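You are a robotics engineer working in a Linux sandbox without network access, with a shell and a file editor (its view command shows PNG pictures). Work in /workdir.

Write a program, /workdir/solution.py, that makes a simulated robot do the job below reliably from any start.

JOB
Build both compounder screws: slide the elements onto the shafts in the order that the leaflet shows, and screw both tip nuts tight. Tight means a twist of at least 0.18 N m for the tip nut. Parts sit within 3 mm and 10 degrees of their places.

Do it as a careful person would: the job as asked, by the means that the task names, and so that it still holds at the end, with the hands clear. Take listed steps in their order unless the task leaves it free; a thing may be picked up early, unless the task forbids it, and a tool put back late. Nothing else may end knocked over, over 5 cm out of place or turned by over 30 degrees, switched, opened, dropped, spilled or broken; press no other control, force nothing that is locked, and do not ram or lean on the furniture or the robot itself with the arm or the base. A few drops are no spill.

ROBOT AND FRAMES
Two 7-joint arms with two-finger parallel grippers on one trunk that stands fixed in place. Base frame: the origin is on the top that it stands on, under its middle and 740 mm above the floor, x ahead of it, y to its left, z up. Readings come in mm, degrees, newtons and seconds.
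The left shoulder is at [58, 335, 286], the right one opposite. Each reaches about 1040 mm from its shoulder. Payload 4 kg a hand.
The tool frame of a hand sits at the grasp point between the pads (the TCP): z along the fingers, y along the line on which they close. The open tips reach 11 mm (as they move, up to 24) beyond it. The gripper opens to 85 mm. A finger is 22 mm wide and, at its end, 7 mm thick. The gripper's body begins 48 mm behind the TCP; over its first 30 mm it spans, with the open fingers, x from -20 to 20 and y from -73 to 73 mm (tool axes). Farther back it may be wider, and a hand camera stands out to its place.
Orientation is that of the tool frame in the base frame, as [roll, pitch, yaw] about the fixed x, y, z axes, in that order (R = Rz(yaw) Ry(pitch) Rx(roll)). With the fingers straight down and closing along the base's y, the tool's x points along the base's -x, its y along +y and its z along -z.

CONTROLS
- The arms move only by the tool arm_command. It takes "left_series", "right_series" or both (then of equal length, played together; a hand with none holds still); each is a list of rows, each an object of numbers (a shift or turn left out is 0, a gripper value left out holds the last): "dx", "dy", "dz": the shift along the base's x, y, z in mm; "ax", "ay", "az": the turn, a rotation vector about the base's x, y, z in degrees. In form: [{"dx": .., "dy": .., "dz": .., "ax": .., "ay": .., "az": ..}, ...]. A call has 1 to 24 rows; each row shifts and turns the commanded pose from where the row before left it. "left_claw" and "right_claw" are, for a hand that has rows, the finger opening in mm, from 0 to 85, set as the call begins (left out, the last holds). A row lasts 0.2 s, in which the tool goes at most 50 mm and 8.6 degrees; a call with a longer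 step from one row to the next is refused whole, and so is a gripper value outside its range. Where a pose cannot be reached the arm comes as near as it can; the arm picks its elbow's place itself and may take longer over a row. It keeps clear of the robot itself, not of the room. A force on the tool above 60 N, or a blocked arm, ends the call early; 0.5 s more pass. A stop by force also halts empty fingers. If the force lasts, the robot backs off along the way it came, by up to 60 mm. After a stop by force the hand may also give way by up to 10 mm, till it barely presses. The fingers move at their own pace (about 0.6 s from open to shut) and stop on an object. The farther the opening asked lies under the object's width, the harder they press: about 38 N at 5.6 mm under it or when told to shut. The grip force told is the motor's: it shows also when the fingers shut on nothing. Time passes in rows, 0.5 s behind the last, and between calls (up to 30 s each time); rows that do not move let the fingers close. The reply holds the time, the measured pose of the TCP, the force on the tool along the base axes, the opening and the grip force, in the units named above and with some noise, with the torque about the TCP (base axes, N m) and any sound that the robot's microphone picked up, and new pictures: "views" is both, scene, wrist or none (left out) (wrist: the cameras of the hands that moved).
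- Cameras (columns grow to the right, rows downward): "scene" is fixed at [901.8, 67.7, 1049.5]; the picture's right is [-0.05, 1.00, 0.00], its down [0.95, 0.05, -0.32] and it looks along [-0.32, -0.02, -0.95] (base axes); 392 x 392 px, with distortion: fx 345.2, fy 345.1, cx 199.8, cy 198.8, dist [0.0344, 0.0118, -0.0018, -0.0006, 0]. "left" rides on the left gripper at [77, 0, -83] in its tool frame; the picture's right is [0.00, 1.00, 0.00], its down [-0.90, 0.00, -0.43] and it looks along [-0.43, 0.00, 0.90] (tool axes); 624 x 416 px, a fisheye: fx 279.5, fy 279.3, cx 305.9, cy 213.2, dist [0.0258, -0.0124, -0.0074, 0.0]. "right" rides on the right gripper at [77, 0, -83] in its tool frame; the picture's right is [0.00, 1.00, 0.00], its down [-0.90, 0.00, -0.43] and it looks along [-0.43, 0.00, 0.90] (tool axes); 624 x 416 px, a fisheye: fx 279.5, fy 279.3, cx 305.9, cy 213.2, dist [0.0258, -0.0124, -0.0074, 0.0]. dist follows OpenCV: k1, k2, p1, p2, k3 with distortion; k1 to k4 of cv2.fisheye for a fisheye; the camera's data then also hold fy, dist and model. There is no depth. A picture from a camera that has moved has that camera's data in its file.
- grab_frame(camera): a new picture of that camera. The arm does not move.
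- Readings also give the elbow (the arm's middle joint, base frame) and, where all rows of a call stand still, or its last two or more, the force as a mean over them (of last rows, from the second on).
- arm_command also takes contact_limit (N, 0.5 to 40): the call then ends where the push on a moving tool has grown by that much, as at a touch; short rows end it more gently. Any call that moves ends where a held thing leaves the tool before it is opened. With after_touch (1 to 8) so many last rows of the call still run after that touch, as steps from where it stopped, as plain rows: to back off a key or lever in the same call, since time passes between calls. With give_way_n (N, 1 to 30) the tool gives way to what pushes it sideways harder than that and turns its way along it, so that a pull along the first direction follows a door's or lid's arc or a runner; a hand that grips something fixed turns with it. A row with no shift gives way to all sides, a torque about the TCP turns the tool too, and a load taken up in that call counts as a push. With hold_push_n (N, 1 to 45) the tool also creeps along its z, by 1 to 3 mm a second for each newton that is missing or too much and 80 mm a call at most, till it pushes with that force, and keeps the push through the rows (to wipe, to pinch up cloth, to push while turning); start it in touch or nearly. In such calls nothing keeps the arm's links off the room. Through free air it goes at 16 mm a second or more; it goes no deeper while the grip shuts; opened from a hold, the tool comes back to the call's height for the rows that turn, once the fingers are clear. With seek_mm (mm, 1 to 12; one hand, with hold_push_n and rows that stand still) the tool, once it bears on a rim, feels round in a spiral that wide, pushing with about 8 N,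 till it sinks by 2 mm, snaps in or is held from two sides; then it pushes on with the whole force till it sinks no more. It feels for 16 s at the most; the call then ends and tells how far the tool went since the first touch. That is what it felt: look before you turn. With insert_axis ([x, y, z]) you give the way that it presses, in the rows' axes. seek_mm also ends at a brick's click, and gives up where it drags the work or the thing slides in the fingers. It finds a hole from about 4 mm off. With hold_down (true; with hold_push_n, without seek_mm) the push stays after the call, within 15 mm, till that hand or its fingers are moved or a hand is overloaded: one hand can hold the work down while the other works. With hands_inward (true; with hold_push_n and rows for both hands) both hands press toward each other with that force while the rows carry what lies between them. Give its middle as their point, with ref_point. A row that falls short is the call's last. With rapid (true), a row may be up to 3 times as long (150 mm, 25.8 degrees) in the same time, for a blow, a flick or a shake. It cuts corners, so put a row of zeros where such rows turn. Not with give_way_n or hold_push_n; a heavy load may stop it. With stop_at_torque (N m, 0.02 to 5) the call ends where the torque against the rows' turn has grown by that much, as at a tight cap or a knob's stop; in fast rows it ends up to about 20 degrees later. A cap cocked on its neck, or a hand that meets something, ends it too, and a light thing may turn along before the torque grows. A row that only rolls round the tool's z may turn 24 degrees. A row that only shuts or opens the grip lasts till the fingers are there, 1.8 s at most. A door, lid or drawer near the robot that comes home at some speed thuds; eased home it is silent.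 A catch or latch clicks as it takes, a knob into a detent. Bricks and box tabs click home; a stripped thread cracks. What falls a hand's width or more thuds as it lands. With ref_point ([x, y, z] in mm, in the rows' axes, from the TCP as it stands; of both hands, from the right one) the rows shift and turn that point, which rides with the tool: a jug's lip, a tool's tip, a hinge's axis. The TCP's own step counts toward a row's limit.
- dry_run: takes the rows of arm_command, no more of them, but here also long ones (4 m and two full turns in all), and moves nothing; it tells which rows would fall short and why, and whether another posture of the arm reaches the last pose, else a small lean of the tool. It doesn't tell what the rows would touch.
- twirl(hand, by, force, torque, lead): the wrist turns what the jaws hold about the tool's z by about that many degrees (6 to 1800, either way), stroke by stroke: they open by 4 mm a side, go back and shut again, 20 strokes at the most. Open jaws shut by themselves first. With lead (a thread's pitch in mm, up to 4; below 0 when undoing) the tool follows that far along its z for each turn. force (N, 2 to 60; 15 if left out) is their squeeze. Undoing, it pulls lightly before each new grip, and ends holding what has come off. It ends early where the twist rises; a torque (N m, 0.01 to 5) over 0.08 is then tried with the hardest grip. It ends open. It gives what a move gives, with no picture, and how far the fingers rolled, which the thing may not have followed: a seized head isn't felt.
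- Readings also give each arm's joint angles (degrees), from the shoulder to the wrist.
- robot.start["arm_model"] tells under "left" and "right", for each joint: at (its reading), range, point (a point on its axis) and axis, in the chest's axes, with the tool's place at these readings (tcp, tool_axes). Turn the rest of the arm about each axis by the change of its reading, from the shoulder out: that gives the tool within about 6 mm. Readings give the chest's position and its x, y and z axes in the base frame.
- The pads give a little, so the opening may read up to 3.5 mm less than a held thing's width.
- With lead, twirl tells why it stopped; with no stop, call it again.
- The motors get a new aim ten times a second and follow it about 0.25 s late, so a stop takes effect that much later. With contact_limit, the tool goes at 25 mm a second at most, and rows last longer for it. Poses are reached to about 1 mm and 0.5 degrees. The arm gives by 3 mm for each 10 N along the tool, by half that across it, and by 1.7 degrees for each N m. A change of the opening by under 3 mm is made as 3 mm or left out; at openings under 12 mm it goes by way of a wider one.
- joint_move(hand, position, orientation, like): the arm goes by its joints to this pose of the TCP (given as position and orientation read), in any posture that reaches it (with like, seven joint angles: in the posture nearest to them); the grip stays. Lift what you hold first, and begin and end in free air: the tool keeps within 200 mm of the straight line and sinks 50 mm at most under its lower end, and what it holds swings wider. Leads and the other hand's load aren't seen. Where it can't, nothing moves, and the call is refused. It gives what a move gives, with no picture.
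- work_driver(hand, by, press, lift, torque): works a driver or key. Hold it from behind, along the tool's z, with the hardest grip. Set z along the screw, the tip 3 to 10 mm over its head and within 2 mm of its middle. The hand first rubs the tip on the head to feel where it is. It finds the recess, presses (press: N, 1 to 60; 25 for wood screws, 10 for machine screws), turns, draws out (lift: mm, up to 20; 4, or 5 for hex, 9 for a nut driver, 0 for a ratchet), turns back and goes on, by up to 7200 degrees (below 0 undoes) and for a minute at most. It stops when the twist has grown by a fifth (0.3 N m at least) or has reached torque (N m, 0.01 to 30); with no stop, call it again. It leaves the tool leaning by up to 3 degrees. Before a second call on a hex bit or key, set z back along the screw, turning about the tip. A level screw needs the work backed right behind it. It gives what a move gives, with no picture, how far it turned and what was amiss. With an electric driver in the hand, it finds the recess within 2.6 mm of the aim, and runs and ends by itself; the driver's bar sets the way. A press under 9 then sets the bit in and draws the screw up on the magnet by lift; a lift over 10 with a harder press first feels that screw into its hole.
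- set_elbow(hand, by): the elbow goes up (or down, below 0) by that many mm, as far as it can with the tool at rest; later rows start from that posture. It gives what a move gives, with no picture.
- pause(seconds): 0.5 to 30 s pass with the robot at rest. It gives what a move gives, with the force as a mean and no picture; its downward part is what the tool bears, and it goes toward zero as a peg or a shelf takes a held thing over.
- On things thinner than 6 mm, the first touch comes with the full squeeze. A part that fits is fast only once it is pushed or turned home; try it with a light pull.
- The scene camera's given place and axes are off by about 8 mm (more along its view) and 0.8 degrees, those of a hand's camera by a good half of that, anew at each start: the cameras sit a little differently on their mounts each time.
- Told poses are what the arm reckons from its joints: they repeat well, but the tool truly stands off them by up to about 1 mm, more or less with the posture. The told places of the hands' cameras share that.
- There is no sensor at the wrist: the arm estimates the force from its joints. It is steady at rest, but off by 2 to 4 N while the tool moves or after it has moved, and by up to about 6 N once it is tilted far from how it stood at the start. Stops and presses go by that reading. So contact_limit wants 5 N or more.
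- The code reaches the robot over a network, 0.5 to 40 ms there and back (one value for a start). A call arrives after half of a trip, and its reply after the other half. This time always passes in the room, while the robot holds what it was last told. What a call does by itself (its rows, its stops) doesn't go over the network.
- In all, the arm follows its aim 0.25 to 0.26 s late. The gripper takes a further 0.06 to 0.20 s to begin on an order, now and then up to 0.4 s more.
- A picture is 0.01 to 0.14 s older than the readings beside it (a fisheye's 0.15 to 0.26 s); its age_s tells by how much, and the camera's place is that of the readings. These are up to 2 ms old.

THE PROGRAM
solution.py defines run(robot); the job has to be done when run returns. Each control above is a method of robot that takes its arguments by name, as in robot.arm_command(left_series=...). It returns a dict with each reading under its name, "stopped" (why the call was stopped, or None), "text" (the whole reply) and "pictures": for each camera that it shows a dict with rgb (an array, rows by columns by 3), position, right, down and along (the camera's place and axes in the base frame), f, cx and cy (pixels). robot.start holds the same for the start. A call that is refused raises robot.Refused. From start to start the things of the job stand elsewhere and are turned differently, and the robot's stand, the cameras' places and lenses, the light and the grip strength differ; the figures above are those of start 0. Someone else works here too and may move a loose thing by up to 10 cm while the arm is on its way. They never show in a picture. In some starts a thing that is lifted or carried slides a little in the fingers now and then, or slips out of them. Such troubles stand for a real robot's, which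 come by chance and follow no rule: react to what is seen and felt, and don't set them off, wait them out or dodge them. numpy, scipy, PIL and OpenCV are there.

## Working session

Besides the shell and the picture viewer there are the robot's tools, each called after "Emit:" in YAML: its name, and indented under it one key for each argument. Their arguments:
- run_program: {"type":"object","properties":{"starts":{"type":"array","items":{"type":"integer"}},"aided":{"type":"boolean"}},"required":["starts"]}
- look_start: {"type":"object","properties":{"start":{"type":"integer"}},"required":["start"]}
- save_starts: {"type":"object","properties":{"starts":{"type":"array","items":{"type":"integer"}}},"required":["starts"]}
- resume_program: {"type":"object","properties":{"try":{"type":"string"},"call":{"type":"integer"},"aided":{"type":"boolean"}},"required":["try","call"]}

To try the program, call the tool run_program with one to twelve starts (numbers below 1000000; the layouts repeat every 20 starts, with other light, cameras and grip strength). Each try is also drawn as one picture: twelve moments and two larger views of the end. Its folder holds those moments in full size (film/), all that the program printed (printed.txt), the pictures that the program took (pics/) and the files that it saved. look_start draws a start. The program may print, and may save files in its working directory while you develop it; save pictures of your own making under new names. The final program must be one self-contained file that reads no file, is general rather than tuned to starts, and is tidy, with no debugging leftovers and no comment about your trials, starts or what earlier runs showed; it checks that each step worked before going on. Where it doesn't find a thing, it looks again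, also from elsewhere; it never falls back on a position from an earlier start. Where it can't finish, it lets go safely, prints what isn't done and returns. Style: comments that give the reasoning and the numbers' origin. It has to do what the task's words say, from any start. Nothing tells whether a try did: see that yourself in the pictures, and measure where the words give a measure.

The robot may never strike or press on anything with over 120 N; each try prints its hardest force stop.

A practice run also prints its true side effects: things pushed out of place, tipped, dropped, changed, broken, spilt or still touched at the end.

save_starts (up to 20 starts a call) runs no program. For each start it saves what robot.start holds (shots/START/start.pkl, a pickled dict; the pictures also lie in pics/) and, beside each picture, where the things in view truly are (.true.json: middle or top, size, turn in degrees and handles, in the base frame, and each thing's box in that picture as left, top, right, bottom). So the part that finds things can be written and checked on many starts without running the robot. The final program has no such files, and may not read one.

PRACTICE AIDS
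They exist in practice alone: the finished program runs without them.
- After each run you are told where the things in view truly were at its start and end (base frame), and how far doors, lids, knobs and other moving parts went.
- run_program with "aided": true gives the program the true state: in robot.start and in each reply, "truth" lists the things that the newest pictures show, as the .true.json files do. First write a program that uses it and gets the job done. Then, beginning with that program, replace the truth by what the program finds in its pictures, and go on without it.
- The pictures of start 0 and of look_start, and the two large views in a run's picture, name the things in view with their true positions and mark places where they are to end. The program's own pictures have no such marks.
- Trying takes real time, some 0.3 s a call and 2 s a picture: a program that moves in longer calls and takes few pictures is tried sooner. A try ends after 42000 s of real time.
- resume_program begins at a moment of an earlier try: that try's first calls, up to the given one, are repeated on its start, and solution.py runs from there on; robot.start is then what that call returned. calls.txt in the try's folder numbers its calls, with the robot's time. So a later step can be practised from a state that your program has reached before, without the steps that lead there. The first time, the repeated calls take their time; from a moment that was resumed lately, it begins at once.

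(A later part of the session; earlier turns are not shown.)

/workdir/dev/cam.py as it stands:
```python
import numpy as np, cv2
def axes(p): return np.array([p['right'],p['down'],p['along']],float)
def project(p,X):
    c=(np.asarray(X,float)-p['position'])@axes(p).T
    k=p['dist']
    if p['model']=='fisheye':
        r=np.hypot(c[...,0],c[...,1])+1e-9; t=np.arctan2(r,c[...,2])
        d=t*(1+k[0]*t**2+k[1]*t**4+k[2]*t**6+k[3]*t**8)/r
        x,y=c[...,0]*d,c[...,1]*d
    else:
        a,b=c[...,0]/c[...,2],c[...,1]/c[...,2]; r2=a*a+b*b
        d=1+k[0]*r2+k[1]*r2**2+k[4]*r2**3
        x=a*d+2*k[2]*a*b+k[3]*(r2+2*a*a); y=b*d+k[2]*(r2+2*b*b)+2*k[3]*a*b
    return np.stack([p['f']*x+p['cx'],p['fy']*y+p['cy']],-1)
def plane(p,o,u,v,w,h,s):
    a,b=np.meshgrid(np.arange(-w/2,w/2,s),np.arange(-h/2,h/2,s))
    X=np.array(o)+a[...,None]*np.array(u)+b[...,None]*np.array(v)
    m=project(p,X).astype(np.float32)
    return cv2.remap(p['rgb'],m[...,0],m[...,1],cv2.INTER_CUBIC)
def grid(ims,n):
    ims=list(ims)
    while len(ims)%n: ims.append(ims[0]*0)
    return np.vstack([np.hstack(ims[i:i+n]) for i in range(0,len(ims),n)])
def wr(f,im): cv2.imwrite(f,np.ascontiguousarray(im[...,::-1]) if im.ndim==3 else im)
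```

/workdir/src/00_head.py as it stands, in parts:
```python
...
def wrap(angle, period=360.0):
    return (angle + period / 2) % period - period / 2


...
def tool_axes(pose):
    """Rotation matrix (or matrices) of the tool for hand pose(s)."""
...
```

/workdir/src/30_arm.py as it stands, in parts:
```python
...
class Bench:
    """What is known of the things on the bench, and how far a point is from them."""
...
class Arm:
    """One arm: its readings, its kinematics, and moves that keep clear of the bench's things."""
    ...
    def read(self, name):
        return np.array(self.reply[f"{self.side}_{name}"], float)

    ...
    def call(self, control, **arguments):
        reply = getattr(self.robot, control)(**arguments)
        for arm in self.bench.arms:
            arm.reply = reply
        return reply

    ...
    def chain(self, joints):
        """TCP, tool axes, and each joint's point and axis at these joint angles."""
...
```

View /workdir/v/a.png

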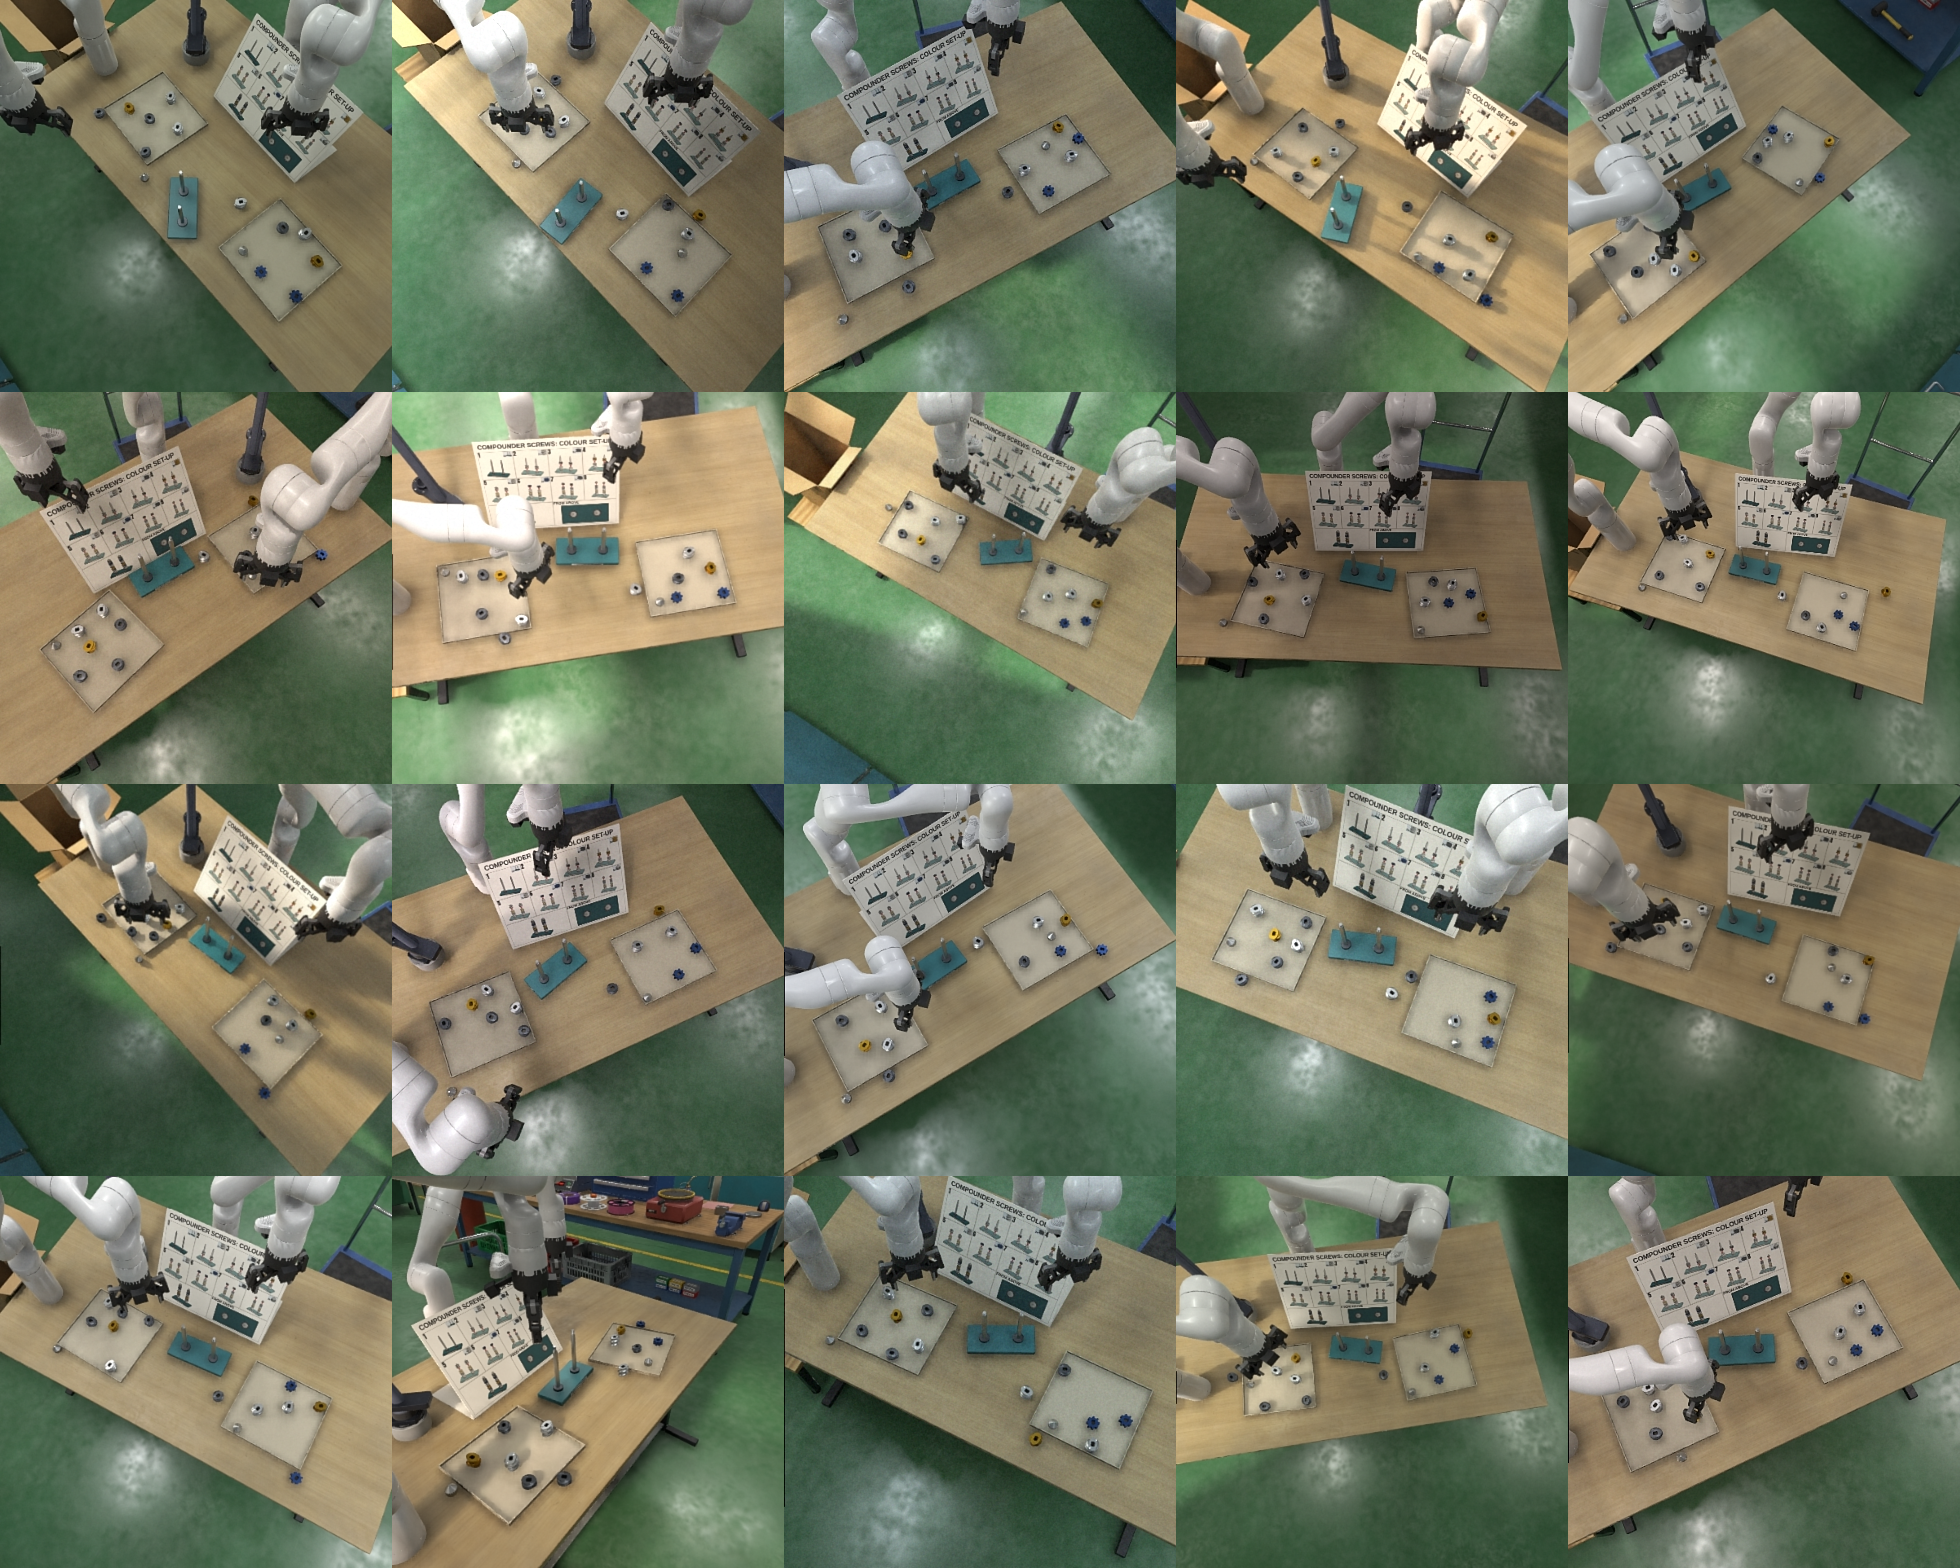

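```bash
cd /workdir && cat > dev/e6.py <<'EOF'
def solve(arm, pose):
    s = np.sign(arm.model['axis'][0, 2]); R0 = arm.chain(np.zeros(7))[1]
    A = tool_axes(pose); w = pose[:3] - arm.reach * A[:, 2] - arm.shoulder
    q4 = np.arccos(np.clip((w @ w - arm.upper ** 2 - arm.fore ** 2) / (2 * arm.upper * arm.fore), -1, 1))
    q2 = np.arctan2(np.hypot(*w[:2]), w[2]) - np.arctan2(arm.fore * np.sin(q4), arm.upper + arm.fore * np.cos(q4))
    q1 = np.arctan2(w[1], w[0])
    W = Rotation.from_euler('ZY', [q1, q2 + q4]).as_matrix().T @ A @ R0.T
    e = Rotation.from_matrix(W).as_euler('ZYZ')
    return np.degrees([s * q1, q2, 0, q4, s * e[0], e[1], s * e[2]])
def run(robot):
    import time
    np.set_printoptions(precision=1, suppress=True, linewidth=200)
    bench = Bench(); L, R = bench.arms = [Arm(robot, bench, s) for s in ('left', 'right')]
    print(L.chain(np.zeros(7))[1], R.chain(np.zeros(7))[1], R.chain(np.zeros(7))[2])
    def jm(a, pose):
        pose = np.array(pose, float); q = solve(a, pose); t = a.reply['time_s']; q0 = a.read('joint angles'); w = time.time()
        try:
            r = a.call('joint_move', hand=a.side, position=pose[:3].tolist(), orientation=[180, -pose[4], float(wrap(pose[3]))], like=q.tolist())
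            print(pose, 'dt %.1f real %.1f' % (r['time_s'] - t, time.time() - w), 'dq', abs(a.read('joint angles') - q0).max().round(), 'err', a.read('joint angles') - q, a.read('position') - pose[:3], r['stopped'], {k: v for k, v in r.items() if not k.startswith(('left_', 'right_', 'chest', 'time', 'text', 'pic', 'truth', 'stopped', 'arm_m')) and 'allow' not in k})
            a.call('arm_command', **{a.side + '_series': [{'dx': 0}]}); print('    settled', a.read('position') - pose[:3], a.read('orientation'))
        except robot.Refused as e: print(pose, 'REFUSED', e)
    jm(L, [450, 540, 380, 30, 0])
    for p in ([450, -540, 350, -30, 0], [455, -540, 350, -30, 0], [480, -540, 330, -30, 0], [400, -300, 120, 90, 20], [400, -300, 120, -150, 0], [141, -227, 110, 50, -30], [400, -200, 300, 0, 0], [595, -180, 90, 0, 0], [640, 150, 90, 0, 0], [640, 150, 300, 0, 0], [545, -11, 100, 0, 0]): jm(R, p)
    print(' ' * 2500)
EOF
cat src/00_head.py src/30_arm.py dev/e6.py > solution.py
```

```text
(no output)
```

Emit:
run_program:
  starts: [0]

```text
start 0: the program ran to its end; ended at 61 s after 22 calls; force stops 0; side effects: cs base is still touched; picture: runs/011_start0/film.png
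truly, at the start (base frame, mm): screw shaft stand middle [595.0, -11.0, 88.0], turned 2.0 degrees; long conveying element middle [201.0, -78.0, 19.0], turned 171.0 degrees; long conveying element middle [574.0, 169.0, 15.0], turned -75.0 degrees; short conveying element middle [283.0, -146.0, 13.0], turned -122.0 degrees; short conveying element middle [266.0, -322.0, 9.0], turned -58.0 degrees; kneading block middle [248.0, -219.0, 17.0], turned 37.0 degrees; kneading block middle [746.0, 397.0, 17.0], turned 41.0 degrees; long conveying element middle [321.0, -46.0, 19.0], turned 176.0 degrees; long conveying element middle [664.0, 364.0, 19.0], turned -42.0 degrees; toothed mixing element middle [784.0, 231.0, 12.0], turned 41.0 degrees; toothed mixing element middle [848.0, 331.0, 12.0], turned 157.0 degrees; short conveying element middle [648.0, 299.0, 13.0], turned 42.0 degrees; short conveying element middle [409.0, -147.0, 13.0], turned -41.0 degrees; tip nut middle [724.0, 179.0, 18.0], turned 41.0 degrees; tip nut middle [498.0, -143.0, 14.0], turned -123.0 degrees; compounder screw leaflet middle [272.0, 279.0, 133.0], turned 41.0 degrees
truly, at the end (base frame, mm): screw shaft stand middle [584.0, 33.0, 96.0], turned 20.0 degrees; long conveying element middle [201.0, -78.0, 19.0], turned 171.0 degrees; long conveying element middle [574.0, 169.0, 15.0], turned -75.0 degrees; short conveying element middle [283.0, -146.0, 13.0], turned -122.0 degrees; short conveying element middle [266.0, -322.0, 9.0], turned -58.0 degrees; kneading block middle [248.0, -219.0, 17.0], turned 37.0 degrees; kneading block middle [746.0, 397.0, 17.0], turned 41.0 degrees; long conveying element middle [321.0, -46.0, 19.0], turned 176.0 degrees; long conveying element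 middle [664.0, 364.0, 19.0], turned -42.0 degrees; toothed mixing element middle [784.0, 231.0, 12.0], turned 41.0 degrees; toothed mixing element middle [848.0, 331.0, 12.0], turned 157.0 degrees; short conveying element middle [648.0, 299.0, 13.0], turned 42.0 degrees; short conveying element middle [409.0, -147.0, 13.0], turned -41.0 degrees; tip nut middle [724.0, 179.0, 18.0], turned 41.0 degrees; tip nut middle [498.0, -143.0, 14.0], turned -123.0 degrees; first element tray middle [269.0, -127.0, 6.0], turned 40.0 degrees
```

```bash
cd /workdir && cut -c1-420 runs/011_start0/printed.txt | head -60
```

```text
[[-1.  0.  0.]
 [-0. -1.  0.]
 [ 0.  0.  1.]] [[-1.  0.  0.]
 [-0. -1.  0.]
 [ 0.  0.  1.]] [[  60.1 -330.   157.6]
 [  60.1 -335.4  285.9]
 [  60.1 -341.8  496.3]
 [  60.1 -335.4  706.7]
 [  60.2 -329.1  915.1]
 [  60.2 -328.8 1021.1]
 [  60.2 -328.6 1188.6]]
[450. 540. 380.  30.   0.] dt 8.3 real 5.7 dq 151.0 err [ 0.3 -0.2  0.9  0.3 -0.4 -0.2 -2.8] [-0.4  0.1 -0.1] None {}
    settled [-0.4  0.  -0.3] [179.9  -0.2  29.9]
[ 450. -540.  350.  -30.    0.] dt 8.1 real 5.6 dq 148.0 err [ 0.3  0.2  0.7 -0.3 -0.3  0.3 -2.7] [ 0.  -0.2  0.2] None {}
    settled [ 0.  -0.1  0.2] [-180.     0.1  -29.7]
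[ 455. -540.  350.  -30.    0.] dt 0.8 real 0.5 dq 1.0 err [ 0.3  0.1  0.7 -0.2 -0.2  0.3 -3.3] [0.  0.  0.3] None {}
    settled [-0.3  0.   0.1] [-180.     0.1  -29.7]
[ 480. -540.  330.  -30.    0.] dt 0.8 real 0.6 dq 4.0 err [ 1.9  0.2  3.  -0.3 -1.1  0.4 -5.5] [0.5 0.5 0. ] None {}
    settled [0.1 0.5 0. ] [-180.     0.2  -29.7]
[ 400. -300.  120.   90.   20.] dt 9.1 real 6.3 dq 146.0 err [  41.2    9.2   57.8    1.5   97.3 -105.3   99. ] [-0.1  0.3  0.1] None {}
    settled [0.  0.2 0.1] [179.8 -19.8  90. ]
[ 400. -300.  120. -150.    0.] dt 10.7 real 7.0 dq 198.0 err [-35.3   8.6 -48.1  -1.3  32.3   6.3  16.4] [ 0.2 -0.1 -0.3] None {}
    settled [ 0.2  0.  -0.3] [-179.8   -0.1 -150.2]
[ 141. -227.  110.   50.  -30.] dt 9.4 real 7.0 dq 172.0 err [-1.8  0.1 -2.1 -0.  -0.2 -0.  -1.4] [-0.7 -0.1 -0.2] None {}
    settled [-0.6  0.  -0.2] [-179.8   30.    50.4]
[ 400. -200.  300.    0.    0.] dt 2.3 real 1.6 dq 36.0 err [ 19.1   0.1  22.6   0.3  -3.4   0.5 -37.5] [ 0.  -0.4  0.3] None {}
    settled [-0.4  0.2 -0.1] [179.7   0.3   0.1]
[ 595. -180.   90.    0.    0.] dt 2.4 real 1.6 dq 37.0 err [  9.4   0.6  17.3   0.6 -15.1   1.1 -19.8] [ 0.2 -0.3 -0.6] None {}
    settled [-0.3 -0.3  0.1] [-179.9   -0.1    0.1]
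[640. 150.  90.   0.   0.] REFUSED it found no way there; nothing moved
[640. 150. 300.   0.   0.] REFUSED it found no way there; nothing moved
[545. -11. 100.   0.   0.] dt 1.9 real 1.6 dq 25.0 err [ 17.2   4.   38.   -0.6 -32.9   7.2 -45.1] [10.  -3.9  5.4] None {}
    settled [ 9.7 -2.   5.7] [-179.3    0.3   -1.7]
                                                                                                                                                                                                                                                                                                                                                                                                                                    
```

```bash
cd /workdir
grep -n -i "limit\|reach\|PLAN" runs/010_start46/printed.txt | cut -c1-330 | head -20; sed -n 1,3p runs/010_start46/calls.txt | cut -c1-300; grep -c set_elbow runs/010_start*/calls.txt; wc -l runs/010_start*/calls.txt; ls runs/010_start46
```

```text
10:PLAN long 0.92 [ 419. -150.    4.] right 0 260.0 0.0 180
22:NO PLAN long
23:PLAN short 1.25 [ 410. -224.    0.] right 0 140.0 10.0 180
34:PLAN short 1.77 [ 305. -206.    4.] right 1 280.0 10.0 180
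45:PLAN kneading 1.26 [274. -77.   4.] right 0 180.0 10.0 0
56:PLAN kneading 0.58 [793. 332.   4.] left 1 10.0 10.0 180
67:PLAN long 0.25 [708. 336.   4.] left 1 290.0 0.0 0
80:PLAN long 0.32 [642. 136.   0.] left 0 40.0 0.0 180
91:PLAN toothed 1.47 [759. 191.   4.] left 1 10.0 10.0 180
102:PLAN toothed 2.95 [869. 288.   4.] left 0 20.0 40.0 180
113:PLAN short 0.44 [729. 246.   4.] left 1 290.0 0.0 180
124:PLAN short 1.5 [ 227. -107.    4.] right 0 180.0 10.0 0
129:NOTE 422.9 arm_command None {'right hand out of reach, approached as far as the arm can': 'row 2 (row 2: joint 1 at its end (1 is at the shoulder); short by 13.0 mm and 7.0 degrees)'}
130:NOTE 425.4 arm_command None {'right hand out of reach, approached as far as the arm can': 'row 1 (row 1: joint 1 at its end (1 is at the shoulder); short by 13.0 mm and 6.0 degrees)'}
131:NOTE 427.7 arm_command None {'right hand out of reach, approached as far as the arm can': 'row 1 (row 1: joint 1 at its end (1 is at the shoulder); short by 8.0 mm and 4.0 degrees)'}
132:429 r SETBACK the right arm did not get there: out of reach [314.8, 11.5, 178.8, 92.3, 10.7] F [0.1, 2.8, 1.8] w 34.4 26.9  {'right hand out of reach, approached as far as the arm can': 'row 1'}
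135:NO PLAN nut
1 1.6 s arm_command
2 2.5 s arm_command
3 6.8 s arm_command
runs/010_start116/calls.txt:7
runs/010_start135/calls.txt:9
runs/010_start32/calls.txt:9
runs/010_start46/calls.txt:32
runs/010_start67/calls.txt:9
runs/010_start83/calls.txt:8
  246 runs/010_start116/calls.txt
   17 runs/010_start135/calls.txt
   17 runs/010_start32/calls.txt
  294 runs/010_start46/calls.txt
  340 runs/010_start67/calls.txt
   17 runs/010_start83/calls.txt
  931 total
calls.txt
film
film.png
log.pkl
pics
printed.txt
solution.py
```

```bash
cd /workdir && cat > dev/data.py <<'EOF'
import pickle, glob, numpy as np, cv2, sys
sys.path.insert(0, '/workdir/dev')
from cam import *
np.set_printoptions(precision=2, suppress=True, linewidth=200)
def log(run): return pickle.load(open(glob.glob(f'/workdir/runs/{run}/log.pkl')[0], 'rb'))
EOF
python -c "
import sys; sys.path.insert(0,'dev')
from data import *
L=log('010_start67')
import collections
print(collections.Counter((p['tag'],p['cam']) for p in L))
ims=[p['rgb'] for p in L if p['tag'] in('survey','park','start') and p['cam']!='scene']
wr('v/a.png',grid(ims[:12],3))
"
```

```text
Counter({('look', 'right'): 7, ('hover', 'right'): 7, ('grip', 'right'): 7, ('stand', 'right'): 7, ('over', 'right'): 7, ('on', 'right'): 7, ('check', 'right'): 7, ('look', 'left'): 7, ('hover', 'left'): 7, ('grip', 'left'): 7, ('stand', 'left'): 7, ('over', 'left'): 7, ('on', 'left'): 7, ('check', 'left'): 7, ('survey', 'left'): 4, ('survey', 'right'): 4, ('start', 'scene'): 1, ('start', 'left'): 1, ('start', 'right'): 1, ('park', 'left'): 1, ('park', 'right'): 1, ('park', 'scene'): 1, ('end', 'scene'): 1})
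```

View /workdir/v/a.png

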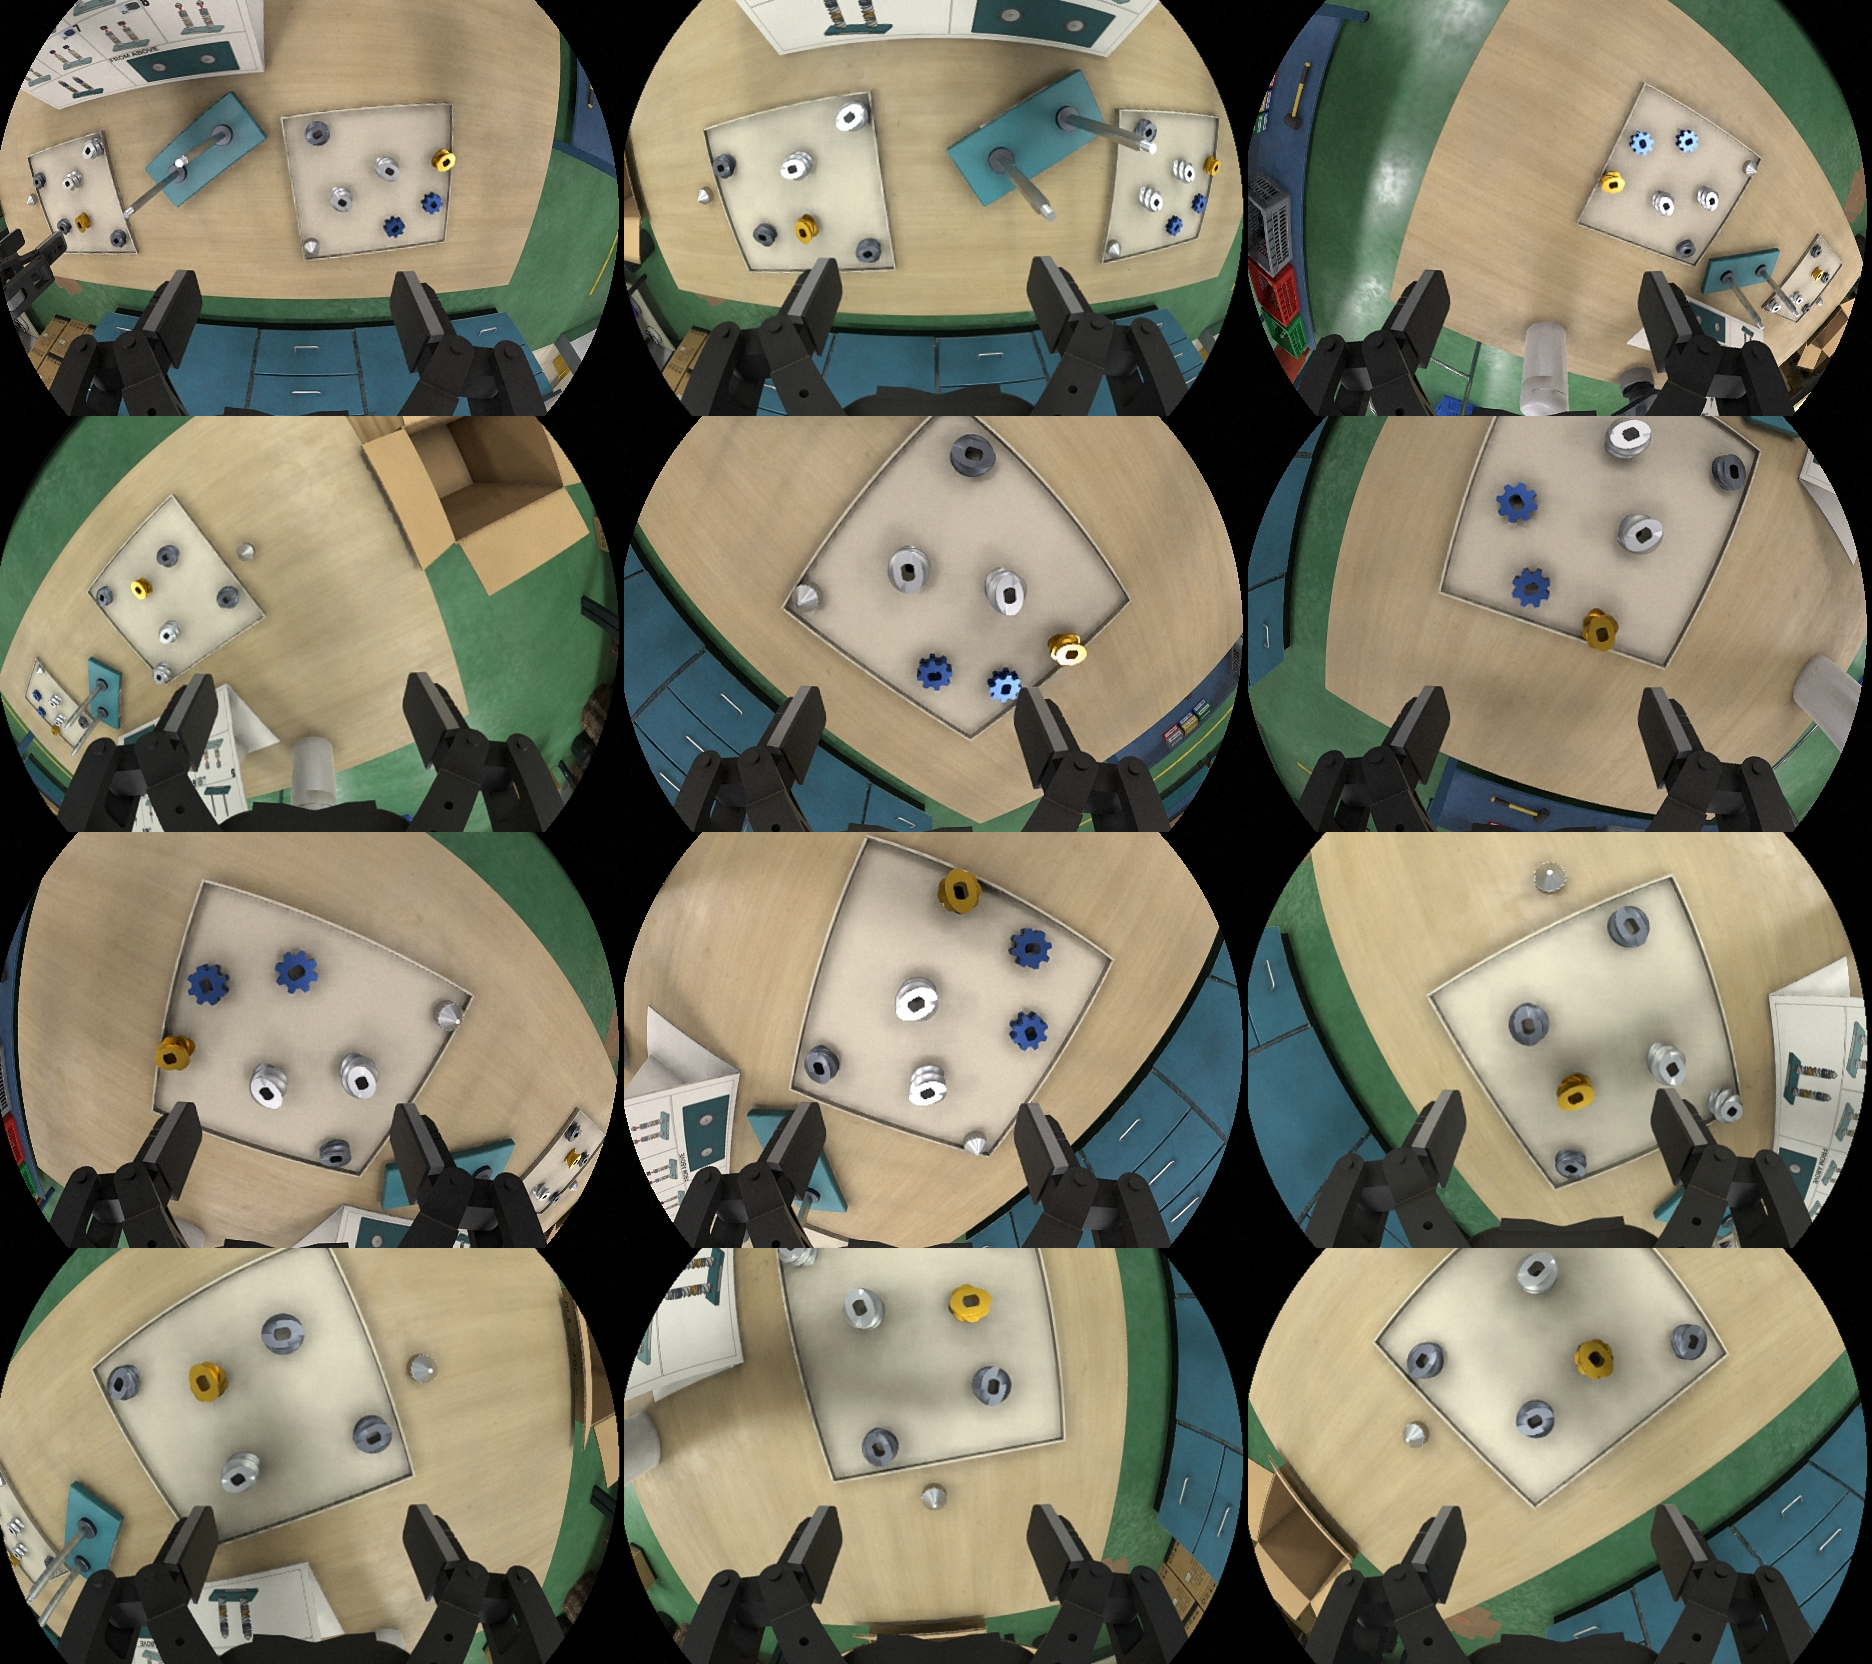

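```bash
cd /workdir && python -c "
import sys; sys.path.insert(0,'dev')
from data import *
L=log('010_start67')
ims=[]
for kind,n in (('long',0),('short',1),('toothed',0),('nut',0)):
  for tag in ('look','hover','grip','stand','over','check'):
    p=[p for p in L if p['tag']==tag and p.get('kind')==kind][n]
    ims.append(p['rgb'][10:370,156:456])
wr('v/a.png',grid(ims,6))
"
```

```text
(no output)
```

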